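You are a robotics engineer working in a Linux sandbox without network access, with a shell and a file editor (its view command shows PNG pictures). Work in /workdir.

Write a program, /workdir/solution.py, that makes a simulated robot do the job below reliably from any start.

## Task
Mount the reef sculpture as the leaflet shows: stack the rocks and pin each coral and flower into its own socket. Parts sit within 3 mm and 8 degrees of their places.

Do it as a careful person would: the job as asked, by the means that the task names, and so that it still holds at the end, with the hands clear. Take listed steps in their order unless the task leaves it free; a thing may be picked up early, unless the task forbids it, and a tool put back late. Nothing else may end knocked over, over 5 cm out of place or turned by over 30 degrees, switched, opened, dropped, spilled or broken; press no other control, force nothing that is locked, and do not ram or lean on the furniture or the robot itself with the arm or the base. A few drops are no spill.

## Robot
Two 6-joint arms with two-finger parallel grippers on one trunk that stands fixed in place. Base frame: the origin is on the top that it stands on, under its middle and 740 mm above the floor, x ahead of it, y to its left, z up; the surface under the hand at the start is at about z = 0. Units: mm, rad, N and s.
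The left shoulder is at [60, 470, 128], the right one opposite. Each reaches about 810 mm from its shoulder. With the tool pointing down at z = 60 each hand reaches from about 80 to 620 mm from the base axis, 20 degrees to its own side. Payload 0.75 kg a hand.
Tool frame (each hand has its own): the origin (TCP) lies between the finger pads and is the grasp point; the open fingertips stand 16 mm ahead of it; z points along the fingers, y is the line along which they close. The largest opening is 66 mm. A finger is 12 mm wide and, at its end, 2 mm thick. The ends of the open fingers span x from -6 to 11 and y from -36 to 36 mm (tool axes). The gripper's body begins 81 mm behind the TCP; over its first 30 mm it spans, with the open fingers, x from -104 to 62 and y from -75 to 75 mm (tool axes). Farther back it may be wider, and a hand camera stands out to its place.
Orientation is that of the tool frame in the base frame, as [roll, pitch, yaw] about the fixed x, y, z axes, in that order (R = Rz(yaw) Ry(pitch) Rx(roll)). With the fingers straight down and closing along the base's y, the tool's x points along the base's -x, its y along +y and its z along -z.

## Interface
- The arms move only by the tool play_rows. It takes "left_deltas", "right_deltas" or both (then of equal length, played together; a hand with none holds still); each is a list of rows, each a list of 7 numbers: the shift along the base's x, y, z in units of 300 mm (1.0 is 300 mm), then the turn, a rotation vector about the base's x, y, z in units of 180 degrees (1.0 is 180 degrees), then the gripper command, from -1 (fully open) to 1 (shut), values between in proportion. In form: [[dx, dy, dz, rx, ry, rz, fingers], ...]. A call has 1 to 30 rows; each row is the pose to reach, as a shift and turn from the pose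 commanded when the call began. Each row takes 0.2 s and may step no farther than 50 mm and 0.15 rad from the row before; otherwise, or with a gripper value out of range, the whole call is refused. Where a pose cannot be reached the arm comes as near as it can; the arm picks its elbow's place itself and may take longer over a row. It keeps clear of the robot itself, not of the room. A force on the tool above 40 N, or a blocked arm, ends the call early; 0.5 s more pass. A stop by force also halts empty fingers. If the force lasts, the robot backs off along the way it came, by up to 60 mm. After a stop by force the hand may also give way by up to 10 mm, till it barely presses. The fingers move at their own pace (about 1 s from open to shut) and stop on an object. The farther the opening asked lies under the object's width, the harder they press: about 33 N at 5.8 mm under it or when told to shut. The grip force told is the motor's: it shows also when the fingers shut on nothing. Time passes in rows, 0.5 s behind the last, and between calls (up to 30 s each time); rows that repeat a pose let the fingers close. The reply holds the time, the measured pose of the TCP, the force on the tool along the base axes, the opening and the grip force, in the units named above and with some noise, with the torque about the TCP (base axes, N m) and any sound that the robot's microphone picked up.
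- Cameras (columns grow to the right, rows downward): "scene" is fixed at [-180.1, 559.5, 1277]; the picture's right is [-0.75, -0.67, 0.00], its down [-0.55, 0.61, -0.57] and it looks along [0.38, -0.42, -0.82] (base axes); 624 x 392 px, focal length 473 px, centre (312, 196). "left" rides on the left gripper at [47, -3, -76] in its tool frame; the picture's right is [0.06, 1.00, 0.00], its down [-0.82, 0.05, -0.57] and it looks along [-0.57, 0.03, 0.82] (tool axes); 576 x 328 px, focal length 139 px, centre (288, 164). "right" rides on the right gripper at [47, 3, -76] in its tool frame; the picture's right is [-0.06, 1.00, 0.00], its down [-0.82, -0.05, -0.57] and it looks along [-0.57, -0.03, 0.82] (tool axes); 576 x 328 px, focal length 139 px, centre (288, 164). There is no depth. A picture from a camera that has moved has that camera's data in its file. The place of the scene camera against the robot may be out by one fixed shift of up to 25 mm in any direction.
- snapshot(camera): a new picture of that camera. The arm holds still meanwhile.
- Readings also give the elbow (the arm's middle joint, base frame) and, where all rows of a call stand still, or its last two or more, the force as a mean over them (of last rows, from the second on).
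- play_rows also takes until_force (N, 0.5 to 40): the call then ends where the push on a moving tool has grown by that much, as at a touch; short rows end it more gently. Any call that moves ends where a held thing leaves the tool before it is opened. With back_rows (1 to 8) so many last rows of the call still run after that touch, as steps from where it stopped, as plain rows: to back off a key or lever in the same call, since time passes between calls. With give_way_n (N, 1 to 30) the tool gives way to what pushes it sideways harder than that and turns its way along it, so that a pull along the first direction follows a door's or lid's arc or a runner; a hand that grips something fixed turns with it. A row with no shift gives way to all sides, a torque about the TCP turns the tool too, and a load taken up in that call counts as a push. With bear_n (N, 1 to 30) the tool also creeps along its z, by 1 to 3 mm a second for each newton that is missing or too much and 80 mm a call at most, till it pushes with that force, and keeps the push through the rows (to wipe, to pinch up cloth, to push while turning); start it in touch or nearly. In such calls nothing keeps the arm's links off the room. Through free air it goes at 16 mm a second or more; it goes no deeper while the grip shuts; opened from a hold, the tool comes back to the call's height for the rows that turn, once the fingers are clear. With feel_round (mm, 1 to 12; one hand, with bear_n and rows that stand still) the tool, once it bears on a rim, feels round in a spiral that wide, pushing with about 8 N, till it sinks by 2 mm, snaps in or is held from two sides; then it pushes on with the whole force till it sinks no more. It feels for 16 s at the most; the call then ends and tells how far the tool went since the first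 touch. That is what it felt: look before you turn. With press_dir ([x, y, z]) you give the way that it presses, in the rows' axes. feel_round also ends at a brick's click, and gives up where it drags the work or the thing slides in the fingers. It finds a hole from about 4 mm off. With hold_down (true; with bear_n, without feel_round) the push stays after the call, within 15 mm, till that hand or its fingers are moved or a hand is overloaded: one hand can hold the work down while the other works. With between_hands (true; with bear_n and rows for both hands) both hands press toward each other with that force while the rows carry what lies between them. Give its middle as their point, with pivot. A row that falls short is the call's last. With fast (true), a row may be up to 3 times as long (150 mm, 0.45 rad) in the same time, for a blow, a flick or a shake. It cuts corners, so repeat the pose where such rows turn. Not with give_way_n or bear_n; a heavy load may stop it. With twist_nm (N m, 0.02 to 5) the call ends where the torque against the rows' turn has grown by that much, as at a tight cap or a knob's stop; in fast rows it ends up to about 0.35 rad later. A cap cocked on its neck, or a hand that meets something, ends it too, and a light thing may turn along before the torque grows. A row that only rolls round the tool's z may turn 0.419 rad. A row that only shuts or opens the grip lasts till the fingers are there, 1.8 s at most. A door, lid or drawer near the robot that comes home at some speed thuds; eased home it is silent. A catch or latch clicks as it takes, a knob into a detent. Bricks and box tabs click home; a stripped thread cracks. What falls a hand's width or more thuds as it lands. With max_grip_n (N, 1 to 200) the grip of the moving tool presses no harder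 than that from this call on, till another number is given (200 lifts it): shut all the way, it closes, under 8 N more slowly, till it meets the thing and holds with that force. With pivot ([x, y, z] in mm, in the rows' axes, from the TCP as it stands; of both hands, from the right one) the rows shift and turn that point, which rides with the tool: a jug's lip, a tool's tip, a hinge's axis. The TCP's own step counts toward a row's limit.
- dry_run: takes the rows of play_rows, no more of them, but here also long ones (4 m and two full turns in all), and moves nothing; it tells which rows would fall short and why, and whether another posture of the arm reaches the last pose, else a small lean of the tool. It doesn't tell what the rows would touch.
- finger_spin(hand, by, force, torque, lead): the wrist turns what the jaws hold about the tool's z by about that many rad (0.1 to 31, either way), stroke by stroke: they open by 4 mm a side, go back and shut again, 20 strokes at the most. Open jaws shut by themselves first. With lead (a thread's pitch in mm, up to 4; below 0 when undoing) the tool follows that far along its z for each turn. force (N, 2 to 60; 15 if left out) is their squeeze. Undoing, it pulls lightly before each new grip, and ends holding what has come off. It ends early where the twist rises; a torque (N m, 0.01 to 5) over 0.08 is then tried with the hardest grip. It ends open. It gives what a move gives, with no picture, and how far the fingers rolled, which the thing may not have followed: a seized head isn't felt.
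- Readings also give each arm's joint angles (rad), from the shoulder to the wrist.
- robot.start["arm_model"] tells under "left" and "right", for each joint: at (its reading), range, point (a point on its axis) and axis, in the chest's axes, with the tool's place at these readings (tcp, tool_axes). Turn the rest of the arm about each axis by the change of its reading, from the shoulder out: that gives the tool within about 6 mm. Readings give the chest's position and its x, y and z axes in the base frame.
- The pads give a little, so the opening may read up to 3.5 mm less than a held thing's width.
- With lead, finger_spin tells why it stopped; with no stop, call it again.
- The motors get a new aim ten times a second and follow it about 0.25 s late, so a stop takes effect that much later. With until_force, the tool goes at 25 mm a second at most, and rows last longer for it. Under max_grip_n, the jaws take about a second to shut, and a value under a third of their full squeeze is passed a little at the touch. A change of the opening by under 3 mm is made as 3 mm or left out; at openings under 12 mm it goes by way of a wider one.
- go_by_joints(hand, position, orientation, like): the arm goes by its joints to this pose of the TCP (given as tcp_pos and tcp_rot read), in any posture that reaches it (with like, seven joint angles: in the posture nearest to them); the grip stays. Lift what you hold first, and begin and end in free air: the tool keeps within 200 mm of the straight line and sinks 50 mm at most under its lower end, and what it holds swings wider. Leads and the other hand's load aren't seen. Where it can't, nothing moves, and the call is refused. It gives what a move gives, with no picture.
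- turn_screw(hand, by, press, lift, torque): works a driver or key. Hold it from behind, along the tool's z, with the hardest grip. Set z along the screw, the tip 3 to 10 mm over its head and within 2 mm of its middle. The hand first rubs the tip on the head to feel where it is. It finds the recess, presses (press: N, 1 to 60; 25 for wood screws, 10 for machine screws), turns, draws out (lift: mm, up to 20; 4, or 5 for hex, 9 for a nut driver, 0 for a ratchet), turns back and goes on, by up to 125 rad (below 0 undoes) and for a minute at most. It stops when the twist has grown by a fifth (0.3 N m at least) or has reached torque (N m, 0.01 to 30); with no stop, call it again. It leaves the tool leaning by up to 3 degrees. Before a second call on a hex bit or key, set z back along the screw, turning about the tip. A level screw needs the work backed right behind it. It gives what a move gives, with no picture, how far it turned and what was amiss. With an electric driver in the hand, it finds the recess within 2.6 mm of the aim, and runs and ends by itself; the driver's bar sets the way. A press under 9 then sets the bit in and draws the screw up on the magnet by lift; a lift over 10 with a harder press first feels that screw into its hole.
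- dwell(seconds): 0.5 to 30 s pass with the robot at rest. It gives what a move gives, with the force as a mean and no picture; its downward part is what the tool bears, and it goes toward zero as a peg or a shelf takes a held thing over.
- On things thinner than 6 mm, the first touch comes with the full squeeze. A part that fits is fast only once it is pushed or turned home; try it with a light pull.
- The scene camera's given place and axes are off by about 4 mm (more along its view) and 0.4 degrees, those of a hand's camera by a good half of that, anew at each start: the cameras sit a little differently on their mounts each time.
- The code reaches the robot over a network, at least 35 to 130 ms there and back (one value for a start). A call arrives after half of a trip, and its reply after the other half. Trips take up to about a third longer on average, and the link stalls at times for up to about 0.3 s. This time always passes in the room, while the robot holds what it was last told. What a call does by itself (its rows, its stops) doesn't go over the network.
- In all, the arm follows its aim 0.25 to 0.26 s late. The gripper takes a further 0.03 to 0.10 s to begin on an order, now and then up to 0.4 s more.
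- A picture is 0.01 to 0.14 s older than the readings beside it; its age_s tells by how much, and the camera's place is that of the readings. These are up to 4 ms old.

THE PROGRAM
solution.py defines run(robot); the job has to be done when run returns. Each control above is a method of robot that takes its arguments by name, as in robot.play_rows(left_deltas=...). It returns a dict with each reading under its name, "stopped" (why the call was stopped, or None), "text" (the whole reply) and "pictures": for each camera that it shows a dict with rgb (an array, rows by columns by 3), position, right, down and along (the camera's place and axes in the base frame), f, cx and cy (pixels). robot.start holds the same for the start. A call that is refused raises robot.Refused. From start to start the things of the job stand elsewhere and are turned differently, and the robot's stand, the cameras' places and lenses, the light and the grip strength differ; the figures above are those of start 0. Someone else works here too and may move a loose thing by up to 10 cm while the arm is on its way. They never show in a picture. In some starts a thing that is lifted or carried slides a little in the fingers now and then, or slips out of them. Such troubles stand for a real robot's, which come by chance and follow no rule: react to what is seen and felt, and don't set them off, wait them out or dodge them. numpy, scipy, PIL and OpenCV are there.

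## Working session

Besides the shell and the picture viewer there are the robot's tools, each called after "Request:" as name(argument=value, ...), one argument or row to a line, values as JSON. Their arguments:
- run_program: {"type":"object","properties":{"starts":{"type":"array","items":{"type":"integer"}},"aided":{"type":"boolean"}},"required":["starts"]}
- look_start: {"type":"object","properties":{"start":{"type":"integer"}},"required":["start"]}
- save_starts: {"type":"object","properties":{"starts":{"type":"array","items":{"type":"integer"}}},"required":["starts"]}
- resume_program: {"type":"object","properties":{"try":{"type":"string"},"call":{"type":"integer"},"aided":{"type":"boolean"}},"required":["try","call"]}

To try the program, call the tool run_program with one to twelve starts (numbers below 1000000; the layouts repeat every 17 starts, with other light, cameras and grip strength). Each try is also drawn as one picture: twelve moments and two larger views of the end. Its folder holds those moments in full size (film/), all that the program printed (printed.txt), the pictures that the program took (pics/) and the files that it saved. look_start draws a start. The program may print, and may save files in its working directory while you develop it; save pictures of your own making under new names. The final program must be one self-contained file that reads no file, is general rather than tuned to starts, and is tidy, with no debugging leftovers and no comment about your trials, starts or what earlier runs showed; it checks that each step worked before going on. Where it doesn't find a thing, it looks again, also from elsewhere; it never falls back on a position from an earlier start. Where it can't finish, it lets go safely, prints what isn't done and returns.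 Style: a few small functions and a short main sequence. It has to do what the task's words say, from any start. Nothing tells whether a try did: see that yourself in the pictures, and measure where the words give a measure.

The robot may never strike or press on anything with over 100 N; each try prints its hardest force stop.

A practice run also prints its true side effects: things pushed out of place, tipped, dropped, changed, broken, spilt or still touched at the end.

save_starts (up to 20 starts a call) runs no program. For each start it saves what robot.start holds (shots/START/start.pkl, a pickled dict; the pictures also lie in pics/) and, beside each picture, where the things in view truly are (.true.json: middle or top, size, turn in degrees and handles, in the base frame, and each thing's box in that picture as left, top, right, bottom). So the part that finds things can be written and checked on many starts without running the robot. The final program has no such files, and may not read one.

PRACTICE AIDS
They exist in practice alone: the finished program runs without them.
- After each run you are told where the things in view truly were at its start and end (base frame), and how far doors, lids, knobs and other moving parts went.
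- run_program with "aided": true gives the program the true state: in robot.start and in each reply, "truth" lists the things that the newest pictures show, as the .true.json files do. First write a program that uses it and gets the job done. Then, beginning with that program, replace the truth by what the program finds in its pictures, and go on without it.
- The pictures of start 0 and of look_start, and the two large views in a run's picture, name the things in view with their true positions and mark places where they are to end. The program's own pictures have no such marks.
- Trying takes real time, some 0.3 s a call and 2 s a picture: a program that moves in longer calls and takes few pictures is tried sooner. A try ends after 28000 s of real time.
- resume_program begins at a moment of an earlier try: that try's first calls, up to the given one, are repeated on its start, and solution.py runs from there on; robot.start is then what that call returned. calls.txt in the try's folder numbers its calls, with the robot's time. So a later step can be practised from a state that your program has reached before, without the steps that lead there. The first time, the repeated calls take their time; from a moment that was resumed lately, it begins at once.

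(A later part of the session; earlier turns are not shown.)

```bash
cd /workdir && cat src/00*.py src/10_arm.py src/20_view.py 2>/dev/null; ls src exp; cat build.sh exp/wrap.py ed.py
```

```text
"""Mounts the reef sculpture: the rocks first, then each coral and flower as the leaflet shows.

The arms calibrate themselves on a survey of the table.  Each thing is then measured again from
close by, gripped, measured in the hand, set into its place and checked there.
Lengths are in mm, angles in rad, both in the robot's base frame unless told otherwise.
"""
from copy import copy
from itertools import product

import cv2
import numpy as np
from scipy.optimize import linear_sum_assignment
from scipy.sparse import coo_matrix
from scipy.sparse.csgraph import connected_components
from scipy.spatial.transform import Rotation

UP = np.array([0.0, 0.0, 1.0])
DEG = np.pi / 180
norm = np.linalg.norm


class Trouble(Exception):
    """A step did not work; the caller looks again and tries anew."""


# ---------------------------------------------------------------- geometry

def rot_z(a):
    c, s = np.cos(a), np.sin(a)
    return np.array([[c, -s, 0], [s, c, 0], [0, 0, 1]])


def rot_y(a):
    c, s = np.cos(a), np.sin(a)
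    return np.array([[c, 0, s], [0, 1, 0], [-s, 0, c]])


def turned(vector):
    return Rotation.from_rotvec(vector).as_matrix()


def turn_of(matrix):
    return Rotation.from_matrix(matrix).as_rotvec()


def unit(v):
    return v / norm(v, axis=-1, keepdims=True)


def heading(v):
    return np.arctan2(v[1], v[0])


def tool(yaw, pitch):
    """Fingers down, closing level, their tips swung by pitch towards the heading yaw."""
    return rot_z(yaw) @ rot_y(np.pi - pitch)


def adjust(misfit, size, rounds=6, start=None):
    """Robust Gauss-Newton.  Misfits are in units of their noise, unknowns of their prior spread."""
    x = np.zeros(size) if start is None else start
    for _ in range(rounds):
        r = misfit(x)
        slope = np.stack([(misfit(x + 1e-3 * e) - r) * 1e3 for e in np.eye(size)], 1)
        weighted = slope.T / (1 + r * r / 2)
        x = x - np.linalg.solve(weighted @ slope + np.eye(size), weighted @ r + x)
    return x


# ---------------------------------------------------------------- the arms

UPPER, FORE, HAND, BEND = 305.9, 300.0, 199.7, 0.1957
LOWEST = np.array([-2.9, -1.7, 0.25, -2.0, 0.25, -2.95])
HIGHEST = np.array([2.9, 1.15, 3.0, 2.0, 2.1, 2.95])
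# Spread of an arm's errors: joint zeros, shift and tilt of its foot, shift and turn of its camera.
SPREAD = np.r_[[0.05] * 6, 6, 6, 4, 0.01, 0.01, [2.5] * 3, [0.004] * 3]
FRICTION = np.array([4.0, 8.5, 7.5, 1.0, 1.5, 4.0]) / 1000    # how far a joint trails its aim
WIDE = 66.0


def forward(q):
    """TCP (from the shoulder) and tool axes at these joint angles."""
    waist = rot_z(q[0])
    forearm = waist @ rot_y(q[1] + q[2])
    axes = forearm @ rot_z(q[3]) @ rot_y(q[4]) @ rot_z(q[5])
    return waist @ rot_y(q[1] + BEND) @ UP * UPPER + forearm[:, 2] * FORE + axes[:, 2] * HAND, axes


def inverse(place, axes):
    """Joint angles for a TCP (from the shoulder) and tool axes; out of reach, the arm is straight."""
    wrist = place - axes[:, 2] * HAND
    span = min(norm(wrist), UPPER + FORE - 0.01)
    lean = np.arctan2(norm(wrist[:2]), wrist[2])
    upper = lean - np.arccos((UPPER ** 2 + span ** 2 - FORE ** 2) / (2 * UPPER * span))
    fore = lean + np.arccos((FORE ** 2 + span ** 2 - UPPER ** 2) / (2 * FORE * span))
    m = (rot_z(heading(wrist)) @ rot_y(fore)).T @ axes
    return np.array([heading(wrist), upper - BEND, fore - upper + BEND, np.arctan2(m[1, 2], m[0, 2]),
                     np.arccos(np.clip(m[2, 2], -1, 1)), np.arctan2(m[2, 1], -m[2, 0])])


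def allowed(q):
    return bool((q > LOWEST).all() and (q < HIGHEST).all() and q[2] > BEND + 0.3)


def droop(q):
    """How far the joints' aim has to lead them to bear the arm's weight."""
    return np.array([0, -3.2e-5 * norm(forward(q)[0][:2]), -0.01, -0.007 * np.sin(q[3]), 0, 0])


class Arm:
    def __init__(self, robot, side):
        self.robot, self.side = robot, side
        self.sign = 1 if side == "left" else -1
        self.shoulder = np.array([60.0, 470.0 * self.sign, 128.0])
        self.errors = np.zeros(len(SPREAD))
        self.opening = WIDE
        self.held = self.hold = self.origin = None    # what it holds, its pose in the tool frame and where it was
        self.lead, self.way = np.zeros(6), np.zeros(6)
        place, axes = self.read(robot.start)
        eye, sight = camera_of(robot.start["pictures"][side])
        self.mount = axes.T @ (eye - place), axes.T @ sight
        self.aim = self.q

    def read(self, reply):
        place = np.array(reply[self.side + "_tcp_pos"], float)
        axes = Rotation.from_euler("xyz", reply[self.side + "_tcp_rot"]).as_matrix()
        self.q = inverse(place - self.shoulder, axes)
        self.width = reply[self.side + "_gripper_width"]
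        return place, axes

    def pose(self, q=None, errors=None):
        """Where the tool truly is at these readings."""
        e = self.errors if errors is None else errors
        place, axes = forward((self.q if q is None else q) + e[:6])
        tilt = turned([e[9], e[10], 0])
        return self.shoulder + e[6:9] + tilt @ place, tilt @ axes

    def lens(self, errors=None):
        """Place and axes of the hand's camera in the tool frame."""
        e = self.errors if errors is None else errors
        return self.mount[0] + e[11:14], turned(e[14:17]) @ self.mount[1]

    def joints(self, place, axes):
        """The readings at which the tool truly has this pose."""
        e = self.errors
        tilt = turned([e[9], e[10], 0])
        return inverse(tilt.T @ (place - self.shoulder - e[6:9]), tilt.T @ axes) - e[:6]

    def anchor(self, rise=0.0):
        """Gives the arm an absolute aim, from which later rows are counted."""
        place, axes = forward(self.q + droop(self.q))
        place = place + rise * UP
        self.read(self.robot.go_by_joints(
            hand=self.side, position=(place + self.shoulder).tolist(),
            orientation=Rotation.from_matrix(axes).as_euler("xyz").tolist()))
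        self.aim = inverse(place, axes)

    def play(self, aims, **options):
        """Plays joint aims as rows."""
        for first in range(0, len(aims), 30):
            place, axes = forward(self.aim)
            batch = aims[first:first + 30]
            rows = [np.r_[(p - place) / 300, turn_of(r @ axes.T) / np.pi, 1 - 2 * self.opening / WIDE].tolist()
                    for p, r in map(forward, batch)]
            reply = self.robot.play_rows(**{self.side + "_deltas": rows}, **options)
            self.read(reply)
            self.aim = batch[-1]
            if reply["stopped"] or norm(forward(self.aim)[0] - forward(self.q)[0]) > 45:
                self.anchor(rise=6)
                raise Trouble(f"the {self.side} arm was stopped: {reply['stopped']}")

    def travel(self, stations, pace=40.0):
        """Goes briskly through these readings."""
        aims = [self.aim]
        for q in stations:
            start, goal = aims[-1], q + droop(q)
            for count in range(1, 200):
                steps = np.linspace(start, goal, count + 1)
                poses = [forward(a) for a in steps]
                if all(norm(b[0] - a[0]) < pace and np.trace(b[1] @ a[1].T) > 1 + 2 * np.cos(0.135)
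                       for a, b in zip(poses, poses[1:])):
                    break
            aims += list(steps[1:])
        self.play(aims[1:] + aims[-1:])
        self.lead = np.zeros(6)

    def creep(self, place, axes, pace=4.0, learn=True):
        """Goes slowly and straight, each joint's aim leading it by its friction; returns the miss."""
        start, goal = self.q, self.joints(place, axes)
        self.way = np.where(abs(goal - start) > 5e-4, np.sign(goal - start), self.way)
        lead = droop(goal) + self.lead + self.way * FRICTION
        length = max(norm(place - self.pose()[0]), 100 * norm(turn_of(axes @ self.pose()[1].T)))
        steps = np.linspace(start, goal, int(length / pace) + 2) + lead
        self.play([*steps[int(length < pace):], steps[-1]])
        if learn:
            self.lead += 0.8 * np.clip(goal - self.q, -0.012, 0.012)
        return self.pose()[0] - place

    def settle(self, place, axes, within=0.6, pace=4.0):
        for _ in range(6):
            if norm(self.creep(place, axes, pace)) < within:
                break

    def ease(self):
        """Stops pressing on what the tool touches."""
        self.lead = np.zeros(6)
        self.play([self.q + droop(self.q)] * 2)

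    def grip(self, opening):
        self.opening = opening
        self.play([self.aim] * 2)

    def look(self):
        return View(self, self.robot.snapshot(camera=self.side)["pictures"][self.side])


# ---------------------------------------------------------------- pictures

def camera_of(picture):
    axes = np.column_stack([picture["right"], picture["down"], picture["along"]])
    return np.array(picture["position"], float), Rotation.from_matrix(axes).as_matrix()


class View:
    """A picture of a hand's camera, with the readings at which it was taken."""

    def __init__(self, arm, picture):
        self.arm, self.rgb, self.focal = arm, np.ascontiguousarray(picture["rgb"], np.uint8), picture["f"]
        self.centre = np.array([picture["cx"], picture["cy"]]) - 0.5
        eye, sight = camera_of(picture)
        axes = sight @ arm.mount[1].T
        self.q = inverse(eye - axes @ arm.mount[0] - arm.shoulder, axes)
        self.width = arm.width
        self.update()

    def camera(self, errors=None):
        (place, axes), (eye, sight) = self.arm.pose(self.q, errors), self.arm.lens(errors)
        return place + axes @ eye, axes @ sight

    def update(self):
        """Takes up the arm's calibration and masks the fingers."""
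        self.tool = place, axes = self.arm.pose(self.q)
        self.eye, self.sight = self.camera()
        self.clear = np.ones(self.rgb.shape[:2], np.uint8)
        self.clear[-48:] = 0
        for side in (-1, 1):
            for piece in (FINGER_OUTLINE[:4], FINGER_OUTLINE[2:]):
                corners = (piece + [0, self.width / 2, 0]) * [1, side, 1]
                outline = cv2.convexHull(self.pixels(place + corners @ axes.T).astype(np.int32))
                cv2.fillConvexPoly(self.clear, outline, 0)

    def pixels(self, points):
        local = (points - self.eye) @ self.sight
        return local[..., :2] / np.maximum(local[..., 2:], 1.0) * self.focal + self.centre

    def rays(self, pixels):
        flat = (pixels - self.centre) / self.focal
        return unit(np.concatenate([flat, np.ones_like(flat[..., :1])], -1)) @ self.sight.T

    def sample(self, points):
        """The colours at a grid of points, and which of them are in sight."""
        at = self.pixels(points).astype(np.float32)
        return (cv2.remap(self.rgb, at, None, cv2.INTER_CUBIC, borderMode=cv2.BORDER_REPLICATE),
                cv2.remap(self.clear, at, None, cv2.INTER_NEAREST) > 0)


FINGER_OUTLINE = np.array([[11, -2, 18], [-6, -2, 18], [17, 22, -30], [-14, -2, -30], [17, -2, -30],
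                           [26, 50, -48], [26, 50, -72], [-25, 50, -60], [-25, -2, -60], [5, -2, -62]], float)


def grid(centre, half, step):
    """A level rectangle of points around a centre; rows run along x."""
    x, y = np.meshgrid(*(np.arange(-h, h + step / 2, step) for h in half * np.ones(2)), indexing="ij")
    return np.dstack([x, y, 0 * x]) + centre


# ---------------------------------------------------------------- calibration

TABLE_TOP, PLATE_TOP, BOARD_TOP, BASE_TOP, MIDDLE_HEIGHT = 0.0, 12.0, 20.0, 42.0, 32.8
LEVELS = np.array([TABLE_TOP, BOARD_TOP, BASE_TOP, BOARD_TOP + MIDDLE_HEIGHT])


def features(view):
    """SIFT features of the picture as seen from above: places, rays, looks and headings."""
    ground = grid(np.r_[view.eye[:2], 30], 1.6 * (view.eye[2] - 30), 1.75)
    colours, seen = view.sample(ground)
    x, y, w, h = cv2.boundingRect(seen.astype(np.uint8))
    ground, grey, seen = (a[y:y + h, x:x + w] for a in (ground, colours[..., 1], seen))
    spots, looks = cv2.SIFT_create(contrastThreshold=0.01).detectAndCompute(
        np.ascontiguousarray(grey), cv2.erode(seen.astype(np.uint8), np.ones((7, 7))))
    small = [k for k, s in enumerate(spots) if s.size < 11]
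    places = ground[0, 0] + np.array([[spots[k].pt[1] - 0.25, spots[k].pt[0] - 0.25, 0] for k in small]) * 1.75
    return (places, unit(places - view.eye) @ view.sight, np.sqrt(looks[small] / looks[small].sum(1)[:, None]),
            np.array([spots[k].angle for k in small]) * DEG)


def matches(found):
    """Pairs of features, numbered through all pictures, that show the same spot."""
    first = np.cumsum([0] + [len(f[0]) for f in found])
    pairs = []
    for i, a in enumerate(found):
        for j, b in enumerate(found[:i]):
            likeness, rows = a[2] @ b[2].T, np.arange(len(a[2]))
            best = likeness.argmax(1)
            gap = 1 - likeness[rows, best]
            likeness[rows, best] = 0
            good = ((gap < 0.6 * (1 - likeness.max(1))) & (gap < 0.09) & (norm(a[0] - b[0][best], axis=1) < 80)
                    & (np.cos(a[3] - b[3][best]) > 0.9))
            pairs.append(np.c_[first[i] + rows, first[j] + best][good])
    return np.vstack(pairs)


def crossings(eyes, rays, track, weights):
    """For each track, the point nearest to all its rays."""
    across = (np.eye(3) - rays[:, :, None] * rays[:, None]) * weights[:, None, None]
    total = coo_matrix((np.ones(len(track)), (track, np.arange(len(track))))).tocsr()
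    return np.linalg.solve((total @ across.reshape(-1, 9)).reshape(-1, 3, 3) + 1e-12 * np.eye(3),
                           (total @ (across @ eyes[:, :, None])[..., 0])[..., None])[..., 0]


def calibrate(arms, views):
    """Finds the arms' errors such that all pictures agree on the spots that they share."""
    found = [features(v) for v in views]
    pairs = matches(found)
    owner = np.repeat(np.arange(len(views)), [len(f[0]) for f in found])
    local = np.vstack([f[1] for f in found])

    def lines(x):
        errors = x.reshape(len(arms), -1) * SPREAD
        eyes, sights = map(np.array, zip(*(v.camera(errors[arms.index(v.arm)]) for v in views)))
        return lambda k: (eyes[owner[k]], (sights[owner[k]] @ local[k, :, None])[..., 0])

    def skew(x, among):
        (eye_a, a), (eye_b, b) = map(lines(x), among.T)
        n, m = np.cross(eye_a - eye_b, a), np.cross(eye_a - eye_b, b)
        return (n * b).sum(1) / np.sqrt((n * n + m * m).sum(1) + 1e-9)

    def bundle(x, spots, track, weights):
        eyes, rays = lines(x)(spots)
        points = crossings(eyes, rays, track, weights)
        return points, np.cross(unit(points[track] - eyes), rays), norm(points[track] - eyes, axis=1)

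    x = np.zeros(len(arms) * len(SPREAD))
    for noise in (0.02, 0.003):
        x = adjust(lambda x: skew(x, pairs[::4]) / noise, len(x), 4, x)
    pairs = pairs[abs(skew(x, pairs)) < 0.004]
    label = connected_components(coo_matrix((np.ones(len(pairs)), pairs.T), (len(local),) * 2), False)[1]
    sound = np.ones(len(local), bool)
    for _ in range(2):
        spots = np.flatnonzero(sound & (np.bincount(label, sound)[label] >= 3))
        track = np.unique(label[spots], return_inverse=True)[1]
        points, _, ranges = bundle(x, spots, track, np.ones(len(spots)))
        rise = max(np.arange(-14, 14, 0.5), key=lambda r: (abs(points[:, 2:] + r - LEVELS) < 1.5).sum())
        level = LEVELS[abs(points[:, 2:] + rise - LEVELS).argmin(1)]
        flat = abs(points[:, 2] + rise - level) < 3

        def misfit(x):
            moved, off, _ = bundle(x, spots, track, ranges ** -2.0)
            return np.r_[off.ravel() / 0.0015, (moved[:, 2] - level)[flat]]

        x = adjust(misfit, len(x), 4, x)
        off = norm(bundle(x, spots, track, ranges ** -2.0)[1], axis=1)
        sound[spots[off > 0.005]] = False
    if len(spots) < 500 or np.median(off) > 0.003:
        raise Trouble("the pictures do not agree on where the cameras are")
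    for arm, errors in zip(arms, x.reshape(len(arms), -1) * SPREAD):
        arm.errors = errors
    for view in views:
        view.update()


exp:
e2.py
e3.py
e4.py
e6.py
e7.py
lib.py
lib2.py
wrap.py

src:
10_arm.py
20_view.py
30_find.py
32_solid.py
35_rock.py
40_part.py
45_leaflet.py
50_scene.py
60_plan.py
70_act.py
90_main.py
#!/bin/bash
cd /workdir; cat src/[0-9]*.py > core.py
if [ "$1" = dev ]; then cat core.py exp/wrap.py > solution.py; fi
if [ "$1" = final ]; then grep -v '#D$' core.py > solution.py; fi


# ---- development wrapper
import pickle, sys, os, time as _time, traceback
np.set_printoptions(precision=1, suppress=True, linewidth=200)
class Log:
    now = 0.0
    count = 0
    def __init__(s, robot):
        s.r = robot; s.Refused = robot.Refused; s.start = robot.start
        s.f = open("log.pkl", "wb"); s.put("start", {}, robot.start)
    def put(s, name, kw, reply):
        r = dict(reply)
        r["pictures"] = {k: {**p, "rgb": cv2.imencode(".png", np.ascontiguousarray(p["rgb"], np.uint8))[1]} for k, p in (r.get("pictures") or {}).items()}
        pickle.dump((name, kw, r), s.f); s.f.flush()
    def __getattr__(s, name):
        def f(**kw):
            Log.count += 1
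            try: r = getattr(s.r, name)(**kw)
            except s.Refused as e:
                s.put(name, kw, {"refused": str(e)}); raise
            Log.now = r.get("time", Log.now); s.put(name, kw, r); return r
        return f
def note(*a):
    print(f"[{Log.count} {Log.now:.0f}s]", *[round(float(x), 2) if isinstance(x, (float, np.floating)) else x for x in a])
_run = run
def run(robot):
    old = sys.stdout; sys.stdout = open("out.txt", "w", buffering=1)
    try: _run(Log(robot))
    except Exception: traceback.print_exc(file=sys.stdout)
    sys.stdout = old
    print("".join(open("out.txt").readlines()[-3:])[-400:])
def sub(p,*pairs):
    import glob
    p=glob.glob(f'/workdir/src/{p}*')[0];s=open(p).read()
    for a,b in zip(pairs[::2],pairs[1::2]):
        if isinstance(a,tuple):
            i=s.index(a[0]);j=s.index(a[1],i+1) if a[1] else len(s);s=s[:i]+b+s[j:]
        else:
            assert s.count(a)==1,(p,s.count(a),a);s=s.replace(a,b)
    open(p,'w').write(s)
```

```bash
cd /workdir && cat src/30_find.py src/32_solid.py src/35_rock.py src/40_part.py
```

```text
# ---------------------------------------------------------------- finding things by colour

TINTS = {"rose": "red", "coral": "red", "dahlia": "yellow", "frill": "green", "sponge": "blue", "lily": "white"}


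def ramp(x, low, high):
    return np.clip((x - low) / (high - low), 0, 1)


def chroma(rgb, grey):
    """Redness, blueness and brightness as log ratios to the camera's grey."""
    level = np.log((rgb + np.float32(6)) / np.float32(grey + 6))
    return level[..., 0] - level[..., 1], level[..., 2] - level[..., 1], level[..., 1]


def tinted(rgb, grey, tint):
    """How far each pixel has this tint rather than that of wood or rock (0 to 1)."""
    red, blue, light = chroma(rgb, grey)
    purple = 0.75 * red + 0.66 * blue
    if tint == "red":
        return ramp(purple, 0.12, 0.36)
    if tint == "green":
        return ramp(np.minimum(0.05 - red, -purple), 0.06, 0.3)
    if tint == "blue":
        return ramp(np.minimum(blue, -red), 0.03, 0.25)
    if tint == "yellow":
        return ramp(np.minimum(-blue - 0.3 + 2 * np.minimum(red - 0.1, 0), -purple), 0.1, 0.34)
    return ramp(np.hypot(red, blue), 0.14, 0.07) * ramp(light, -0.9, -0.6)


def blobs(view, tint):
    """Ray, angular width and pinkness of each whole patch of this tint."""
    mask = (tinted(view.rgb, view.arm.grey, tint) > 0.5).astype(np.uint8)
    count, label = cv2.connectedComponents(cv2.morphologyEx(mask, cv2.MORPH_CLOSE, np.ones((3, 3))))
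    cut = set(label[cv2.erode(view.clear, np.ones((3, 3)), borderValue=0) == 0])
    area = np.bincount(label.ravel())
    for k in range(1, count):
        if k not in cut and 20 < area[k] < 6000:
            rows, columns = np.nonzero(label == k)
            rays = view.rays(np.c_[columns, rows])
            weight = (rays @ view.sight[:, 2]) ** 3 / view.focal ** 2
            red, blue, _ = chroma(view.rgb[rows, columns], view.arm.grey)
            yield unit(weight @ rays), 2 * np.sqrt(weight.sum() / np.pi), np.median(blue[red >= np.median(red)])


def coloured_spots(views, least=3):
    """Kind and place of each small coloured thing on which enough pictures agree."""
    spots = []
    for tint in dict.fromkeys(TINTS.values()):
        seen = [(k, *blob) for k, view in enumerate(views) for blob in blobs(view, tint)]
        if len(seen) < 2:
            continue
        owner, rays, widths, pinkness = map(np.array, zip(*seen))
        eyes = np.array([v.eye for v in views])[owner]
        a, b = np.nonzero((owner[:, None] < owner) & (rays @ rays.T < 0.98)
                          & (abs(((eyes[:, None] - eyes) * unit(np.cross(rays[:, None], rays) + 1e-9)).sum(2)) < 5))
        if len(a) == 0:
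            continue
        both = np.r_[a, b]
        points = crossings(eyes[both], rays[both], np.tile(np.arange(len(a)), 2), np.ones(len(both)))
        points = points[((points > [-60, -620, 0]) & (points < [780, 620, 330])).all(1)]
        depth = points @ rays.T - (eyes * rays).sum(1)
        off = norm(points[:, None] - eyes - depth[..., None] * rays, axis=2)
        votes = (off < 7) * (depth * widths > 14) * (depth * widths < 48) * (1 - off / 14)
        while len(points) and (votes > 0).sum(1).max() >= least:
            best = (votes.sum(1) * ((votes > 0).sum(1) >= least)).argmax()
            k = np.flatnonzero(votes[best])
            place = crossings(eyes[k], rays[k], 0 * k, depth[best, k] ** -2.0)[0]
            kind = next(name for name in TINTS if TINTS[name] == tint)
            spots.append(("coral" if tint == "red" and np.median(pinkness[k]) < 0.04 else kind, place, len(k)))
            votes[:, (off[best] < 18) & (depth[best] > 0)] = 0
    return spots


# ---------------------------------------------------------------- room that things take up

class Solid:
    """A box under a point, its upright edges rounded."""

    def __init__(self, top, axes, half, height, rounding=0.0):
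        self.centre, self.axes = np.asarray(top) - axes[:, 2] * height / 2, axes
        self.half, self.rounding = np.r_[half, height / 2], rounding

    def gap(self, points):
        out = abs((points - self.centre) @ self.axes) - self.half
        x, y = out[..., 0] + self.rounding, out[..., 1] + self.rounding
        side = np.hypot(np.maximum(x, 0), np.maximum(y, 0)) + np.minimum(np.maximum(x, y), 0) - self.rounding
        return np.where((side > 0) & (out[..., 2] > 0), np.hypot(side, out[..., 2]), np.maximum(side, out[..., 2]))

    def rim(self):
        """Points along its upper and lower edge."""
        way = np.c_[AROUND[::2], 0 * AROUND[::2, 0]]
        points = np.sign(way) * (self.half - self.rounding) + way * self.rounding
        return self.centre + np.vstack([points + self.half * UP, points - self.half * UP]) @ self.axes.T


def column(top, axes, radius, height):
    return Solid(top, axes, (radius, radius), height, radius)


def ground_under(solids, point):
    """The height of the highest top below a point."""
    drop = point - np.arange(0, point[2] + 30, 0.25)[:, None] * UP
    return drop[(np.min([s.gap(drop) for s in solids], 0) <= 0).argmax(), 2]


AROUND = np.array([[np.cos(a), np.sin(a)] for a in np.arange(32) * np.pi / 16])
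PAD = np.array([1.0, 0.0, 7.0])    # where the fingers take hold, in the tool frame


class Thing:
    """A rock or a part, with its pose."""
    place, axes, mounted = None, np.eye(3), False

    def at(self, point):
        return self.place + point @ self.axes.T

    @property
    def pose(self):
        return self.place, self.axes

    @pose.setter
    def pose(self, pose):
        self.place, self.axes = pose

    @staticmethod
    def hold(yaw, pitch, height):
        """Its pose in the tool frame when it is gripped from this side and at this height."""
        axes = tool(yaw, pitch).T
        return PAD - axes[:, 2] * height, axes


def within(frame, pose):
    """A pose as seen from a frame."""
    return (pose[0] - frame[0]) @ frame[1], frame[1].T @ pose[1]


def beyond(frame, pose):
    """Undoes within."""
    return frame[0] + frame[1] @ pose[0], frame[1] @ pose[1]


def holder(pose, hold):
    """The tool's pose that puts a held thing at this pose."""
    axes = pose[1] @ hold[1].T
    return pose[0] - axes @ hold[0], axes


# ---------------------------------------------------------------- finding rocks by their socket rings

def mirrored(*corners):
    return np.array(sorted({(x * a, y * b, 0.0) for x, y in corners for a in (1, -1) for b in (1, -1)}))


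class Rock(Thing):
    """Its pose is that of the middle of its top."""
    turns = [0.0]

    def holds(self):
        return [self.hold(yaw * DEG, pitch * DEG, self.grip) for yaw in range(0, 360, 15) for pitch in (10, 20, 30, 38)]

    def solids(self):
        return [Solid(self.place, self.axes, self.half, self.height, min(self.half))]

    def middle(self):
        return self.place

    def refit(self, scene, views, spread):
        """Refines its pose; tells whether it is there."""
        return fit_rings(views, self, spread) >= min(2, len(self.sockets))


class Base(Rock):
    name, half, height = "base", (104, 126), BASE_TOP - PLATE_TOP
    sockets = mirrored((0, 111), (52.9, 90), (85.6, 34.3))
    label = np.array([-99, -110, -height])

    def solids(self):
        return super().solids() + [Solid(self.at(-self.height * UP), self.axes, (113, 137), PLATE_TOP),
                                   Solid(self.at(12 * UP), self.axes, (6, 40), 12, 6)]


class MiddleRock(Rock):
    """Gripped by the dowel on its top; sits on the two pins of the base."""
    name, half, height, width, grip, entry = "middle rock", (62, 78), MIDDLE_HEIGHT, 24, 13.5, 12.0
    sockets = mirrored((0, 64.1), (43.8, 35.8))

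    def solids(self):
        return super().solids() + [column(self.at(18 * UP), self.axes, 11, 18)]


class PeakRock(Rock):
    name, half, height, width, grip, entry = "peak rock", (27, 27), 37.0, 54, -13.0, 18.0
    sockets = np.zeros((1, 3))


def in_range(view, plane, reach):
    """The slices of a level grid that lie within this reach of a camera."""
    return tuple(slice(*np.searchsorted(line, [at - reach, at + reach]))
                 for line, at in ((plane[:, 0, 0], view.eye[0]), (plane[0, :, 1], view.eye[1])))


def ring_likeness(views, plane):
    """How much each point of a level grid looks like the middle of a dark-centred ring."""
    step = norm(plane[1, 0] - plane[0, 0])
    x, y, _ = grid(0, step * round(9 / step), step).T
    radius = np.hypot(x, y)
    inner = ramp(radius, 6.4, 5.6) + 1.5 * ramp(radius, 3.4, 2.6)
    around = [ramp(radius, 6.6, 7.2) * ramp(radius, 9.0, 8.4) * side for side in
              (x >= abs(y), -x >= abs(y), y >= abs(x), -y >= abs(x))]
    total, weights = np.zeros(plane.shape[:2]), np.zeros(plane.shape[:2])
    for view in views:
        near = in_range(view, plane, 240)
        distance = norm(plane[near] - view.eye, axis=2)
        weight = ramp((view.eye[2] - plane[0, 0, 2]) / distance, 0.35, 0.7) * ramp(distance, 330, 130)
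        if weight.any():
            colours, seen = view.sample(plane[near])
            blue = np.log(colours[..., 2] + np.float32(25))
            middle, *rim = (cv2.filter2D(blue, -1, k / k.sum()) for k in (inner, *around))
            weight *= cv2.erode(seen.astype(np.uint8), np.ones(radius.shape))
            total[near] += weight * np.clip(np.min(rim, 0) - middle, -0.1, 0.8)
            weights[near] += weight
    return total / (weights + 0.02)


def ring_near(views, guess, reach=4.0):
    """The middle of the ring near this point, or None."""
    plane = grid(guess, reach + 9, 0.5)
    score = ring_likeness(views, plane)[18:-18, 18:-18]
    i, j = np.unravel_index(score.argmax(), score.shape)
    if score[i, j] < 0.12 or min(i, j) == 0 or max(i, j) == len(score) - 1:
        return None
    weight = np.maximum(score - 0.7 * score[i, j], 0)
    return np.tensordot(weight, plane[18:-18, 18:-18], 2) / weight.sum()


def overhead(views, plane, measure):
    """The mean of a measure of colour at each point of a level grid, over the pictures from above it."""
    total, count = np.zeros(plane.shape[:2]), np.zeros(plane.shape[:2])
    for view in views:
        reach = 1.5 * (view.eye[2] - plane[0, 0, 2])
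        near = in_range(view, plane, reach)
        if plane[near].size:
            colours, seen = view.sample(plane[near])
            seen &= norm(plane[near][..., :2] - view.eye[:2], axis=2) < reach
            total[near] += seen * measure(colours, view.arm.grey)
            count[near] += seen
    return total / np.maximum(count, 1)


def best_layout(score, plane, marks, yaws, signs=None):
    """Mean score, place and axes where this layout of marks lies best on a map."""
    step = norm(plane[1, 0] - plane[0, 0])
    signs = np.ones(len(marks)) if signs is None else signs
    rim = int(norm(marks, axis=1).max() / step) + 2
    score = np.pad(np.float32(score), rim)
    best = (-1.0, None, None)
    for yaw in yaws:
        steps = np.rint(marks @ rot_z(yaw).T / step).astype(int)
        mean = sum(score[rim + i:i - rim, rim + j:j - rim] * float(s) for (i, j, _), s in zip(steps, signs)) / len(steps)
        i, j = np.unravel_index(mean.argmax(), mean.shape)
        if mean[i, j] > best[0]:
            best = mean[i, j], plane[i, j], rot_z(yaw)
    return best


def fit_rings(views, rock, spread, reach=4.0):
    """Refines a rock's pose, given the spread of its shift and turn.  Returns how many rings agree."""
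    seen = [(k, view.eye, ring_near([view], rock.at(s), reach)) for view in views for k, s in enumerate(rock.sockets)]
    seen = [(k, eye, unit(ring - eye)) for k, eye, ring in seen if ring is not None]
    if not seen:
        return 0
    which, eyes, rays = map(np.array, zip(*seen))

    def pose(x):
        shift, turn = (spread @ x).reshape(2, 3)
        return rock.place + shift, turned(turn) @ rock.axes

    def misfit(x):
        place, axes = pose(x)
        return np.cross(place + rock.sockets[which] @ axes.T - eyes, rays).ravel()

    x = adjust(lambda x: misfit(x) / 0.3, 6, start=adjust(lambda x: misfit(x) / 2, 6, 3))
    agreeing = len(set(which[norm(misfit(x).reshape(-1, 3), axis=1) < 1.2]))
    rock.place, rock.axes = pose(x)
    return agreeing


def table_map(height, step):
    return grid([360, 0, height], (400, 620), step)


def find_rock(views, rock, floors, spots=(), taken=()):
    """Searches the table for a rock on one of these floors.  A part that stands in a socket counts as its ring."""
    found = []
    for floor in floors:
        plane = table_map(floor + rock.height, 1.0)
        score = cv2.dilate(np.clip(ring_likeness(views, plane), 0, 0.3), np.ones((3, 3)))[::2, ::2]
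        plane = plane[::2, ::2]
        if len(rock.sockets) == 1:
            stone = overhead(views, plane, lambda rgb, grey: tinted(rgb, grey, "white"))
            score *= ramp(cv2.blur(stone, (17, 17)), 0.2, 0.6)
        for _, place, _ in spots:
            if 5 < place[2] - plane[0, 0, 2] < 30:
                score = np.maximum(score, 0.25 * ramp(norm(plane[..., :2] - place[:2], axis=2), 10, 0))
        for ring in taken:
            score[norm(plane - ring, axis=2) < 24] = 0
        yaws = np.arange(-90, 90, 1.0) * DEG if len(rock.sockets) > 1 else [0.0]
        found.append(best_layout(cv2.GaussianBlur(score, (0, 0), 0.6), plane, rock.sockets, yaws))
        if found[-1][0] > 0.26:
            break
    score, place, axes = max(found, key=lambda f: f[0])
    if score < 0.12:
        raise Trouble(f"the {rock.name} is not in sight")
    rock.pose = place, axes
    fit_rings(views, rock, np.diag([2, 2, 1, 0.004, 0.004, 0.02]))
    note(rock.name, [round(float(f[0]), 2) for f in found], rock.place, turn_of(rock.axes) / DEG)  #D


# ---------------------------------------------------------------- finding the pose of a part by its outline

PIN = 13.0
COLLAR = np.array([[PIN, 7.5], [21.0, 7.5]])
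# Height, where the wide part of the head begins, its width, where it is gripped and the tilt when lying.
SIZES = {"rose": (34, 22, 32, 31, 58), "dahlia": (38, 22, 32, 32, 58), "coral": (41, 32, 32, 37.5, 66),
         "frill": (39, 30, 32, 36, 64), "sponge": (50, 35, 32, 44, 68), "lily": (38, 22, 36, 31, 54)}
# The look of a head: how ragged its edge is, then height and radius of three circles around it.
HEADS = {"rose": (2, 22, 8, 27, 15.3, 32.6, 12.2), "dahlia": (2.2, 22, 8, 26, 13, 33.6, 8.5),
         "coral": (5, 22.5, 6, 31.3, 11, 39.4, 7), "frill": (1.6, 22, 8, 32.4, 15, 36, 11),
         "sponge": (3, 22, 8, 34.3, 14.3, 46.8, 9), "lily": (5, 22, 7.6, 29.5, 11, 36.4, 13.3)}
PATCH = grid(0, 30, 1.2)[..., :2]


class Part(Thing):
    """A coral or flower; its pose is that of the tip of its pin, with z towards its head."""
    turns = np.arange(0, 360, 10) * DEG
    entry = PIN

    def __init__(self, kind, place, axes):
        self.name, self.place, self.axes = kind, place, axes
        self.height, self.neck, self.width, self.grip, self.rest_tilt = SIZES[kind]

    def holds(self):
        return ([self.hold(0, pitch * DEG, self.grip) for pitch in (30, 36, 42, 50, 60, 70, 80, 90, 100)]
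                + [self.hold(0, pitch * DEG, self.height - 13) for pitch in (140, 150)])

    def solids(self):
        return [column(self.at(self.height * UP), self.axes, self.width / 2, self.height - self.neck),
                column(self.at(self.neck * UP), self.axes, 8.5, self.neck - PIN),
                column(self.at(PIN * UP), self.axes, 3, PIN)]

    def middle(self):
        return self.at((self.height + 17) / 2 * UP)

    def refit(self, scene, views, spread):
        """Refines its pose; tells whether it is there."""
        outlines, before = scene.outlines(views, self), self.pose
        agreement = fit_outlines(outlines, self, spread, 7) if outlines else 0.0
        note("      fit", self.name, agreement, within(before, self.pose)[0], turn_of(within(before, self.pose)[1]) / DEG)  #D
        return agreement > 0.4


class Outline:
    """The tint around a part in one picture, and what the part should look like there."""

    def __init__(self, view, part, others=()):
        self.eye, self.range, self.head = view.eye, norm(part.middle() - view.eye), np.array(HEADS[part.name])
        along = unit(part.middle() - view.eye)
        across = unit(np.cross(along, part.axes[:, 2] + [1e-3, 0, 0]))
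        self.frame = np.column_stack([across, np.cross(along, across), along])
        self.blur = 0.6 + self.range / 140
        points = part.middle() + PATCH @ self.frame[:, :2].T
        colours, seen = view.sample(points)
        for solid in others:
            local = (solid.rim() - self.eye) @ self.frame
            at = (local[:, :2] / np.maximum(local[:, 2:], 10) * self.range - PATCH[0, 0]) / 1.2
            seen &= cv2.fillConvexPoly(np.ones(seen.shape, np.uint8), cv2.convexHull(at[:, ::-1].astype(np.int32)), 0) > 0
        self.tint = tinted(colours, view.arm.grey, TINTS[part.name])[seen]
        self.reach = np.float32(AROUND @ PATCH[seen].T)

    def cover(self, tip, axis, circles, blur):
        local = (tip + circles[:, :1] * axis - self.eye) @ self.frame
        spans = circles[:, 1:] * np.sqrt(np.maximum(1 - (AROUND @ (axis @ self.frame[:, :2])) ** 2, 1e-4))
        bounds = ((local[:, :2] @ AROUND.T + spans) * self.range / local[:, 2:]).max(0)
        return 0.5 - 0.5 * np.tanh((self.reach - np.float32(bounds)[:, None]).max(0) * (1.5 / blur))

    def drawn(self, tip, axis):
        return np.maximum(self.cover(tip, axis, COLLAR, self.blur),
                          self.cover(tip, axis, self.head[1:].reshape(3, 2), np.hypot(self.blur, self.head[0])))


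def fit_outlines(outlines, part, spread, rounds=5):
    """Refines a part's pose, given the spread of its shift and turn.  Returns the share of tint that agrees."""
    lever = (part.neck + part.height) / 2
    pivot, axes = part.at(lever * UP), part.axes

    def pose(x):
        now = turned(spread[3:, 3:] @ x[3:]) @ axes
        return pivot + spread[:3, :3] @ x[:3] - now[:, 2] * lever, now

    def misfit(x):
        tip, now = pose(x)
        return np.concatenate([(o.drawn(tip, now[:, 2]) - o.tint) * (2.0 / o.blur) for o in outlines])

    part.place, part.axes = pose(adjust(misfit, 6, rounds))
    drawn = np.concatenate([o.drawn(part.place, part.axes[:, 2]) / o.blur ** 2 for o in outlines])
    tint = np.concatenate([o.tint / o.blur ** 2 for o in outlines])
    return np.minimum(drawn, tint).sum() / (np.maximum(drawn, tint).sum() + 1e-6)


def outlines_of(views, part, fixed, rocks, parts):
    """The part's outlines in those of the pictures that have it in plain sight, nearest first."""
    found = []
    for view in sorted(views, key=lambda v: norm(v.eye - part.middle())):
        sight_line = np.linspace(part.at(19 * UP), view.eye, 40)[1:]
        if view.sample(grid(part.middle(), 8, 4))[1].all() and all(s.gap(sight_line).min() > 0 for s in fixed):
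            hiding = [o.solids()[0] for o in parts if o is not part and norm(o.place - part.place) < 150 and
                      (TINTS[o.name] == TINTS[part.name] or norm(o.middle() - view.eye) < norm(part.middle() - view.eye))]
            outline = Outline(view, part, hiding + (rocks if part.name == "lily" else []))
            found += [outline] if outline.tint.size > 300 else []
        if len(found) == 5 or (len(found) >= 3 and found[-1].range > 260):
            break
    return found


def resting_poses(part, middle, ground):
    """The ways in which a part can rest with its middle about here."""
    ways = [(0.0, 0.0, ground - PIN)] * int(ground > 5) + [(0.0, 0.0, ground), (0.0, np.pi, ground + part.height)]
    for yaw in np.arange(0, 360, 30) * DEG:
        ways += [(yaw, part.rest_tilt * DEG, ground + 2.5), (yaw, np.pi / 2, ground + part.width / 2)]
    for yaw, tilt, height in ways:
        axes = rot_z(yaw) @ rot_y(tilt)
        tip = middle - axes[:, 2] * (part.height + 17) / 2
        if abs(tip[2] - height) < 12:
            yield np.r_[tip[:2], height], axes


def at_rest(thing, shift):
    """The spread of a resting thing's pose.  A part that lies may also turn on the table."""
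    turn = 0.02 if isinstance(thing, Rock) else 0.25 * (abs(thing.axes[2, 2]) < 0.9)
    return np.diag([shift, shift, 0.3, 0.003, 0.003, turn])


def identify(outlines, part, ground):
    """Finds how a part rests, from a rough idea of its middle.  Returns the share of tint that agrees."""
    def tried(pose, rounds):
        part.pose = pose
        return fit_outlines(outlines, part, at_rest(part, 5), rounds), part.pose

    def best(trials, count):
        return sorted(trials, key=lambda t: -t[0])[:count]

    poses = list(resting_poses(part, part.middle(), ground))
    if not poses or not outlines:
        return 0.0
    rough = best([tried(pose, 1) for pose in poses], 6)
    trials = best([tried(pose, 4) for _, pose in rough], 6)
    note("   ", part.name, [(round(a, 2), round(np.arccos(p[1][2, 2]) / DEG)) for a, p in trials[:4]]) if outlines[0].range < 150 else 0  #D
    agreement, part.pose = trials[0]
    return agreement
```

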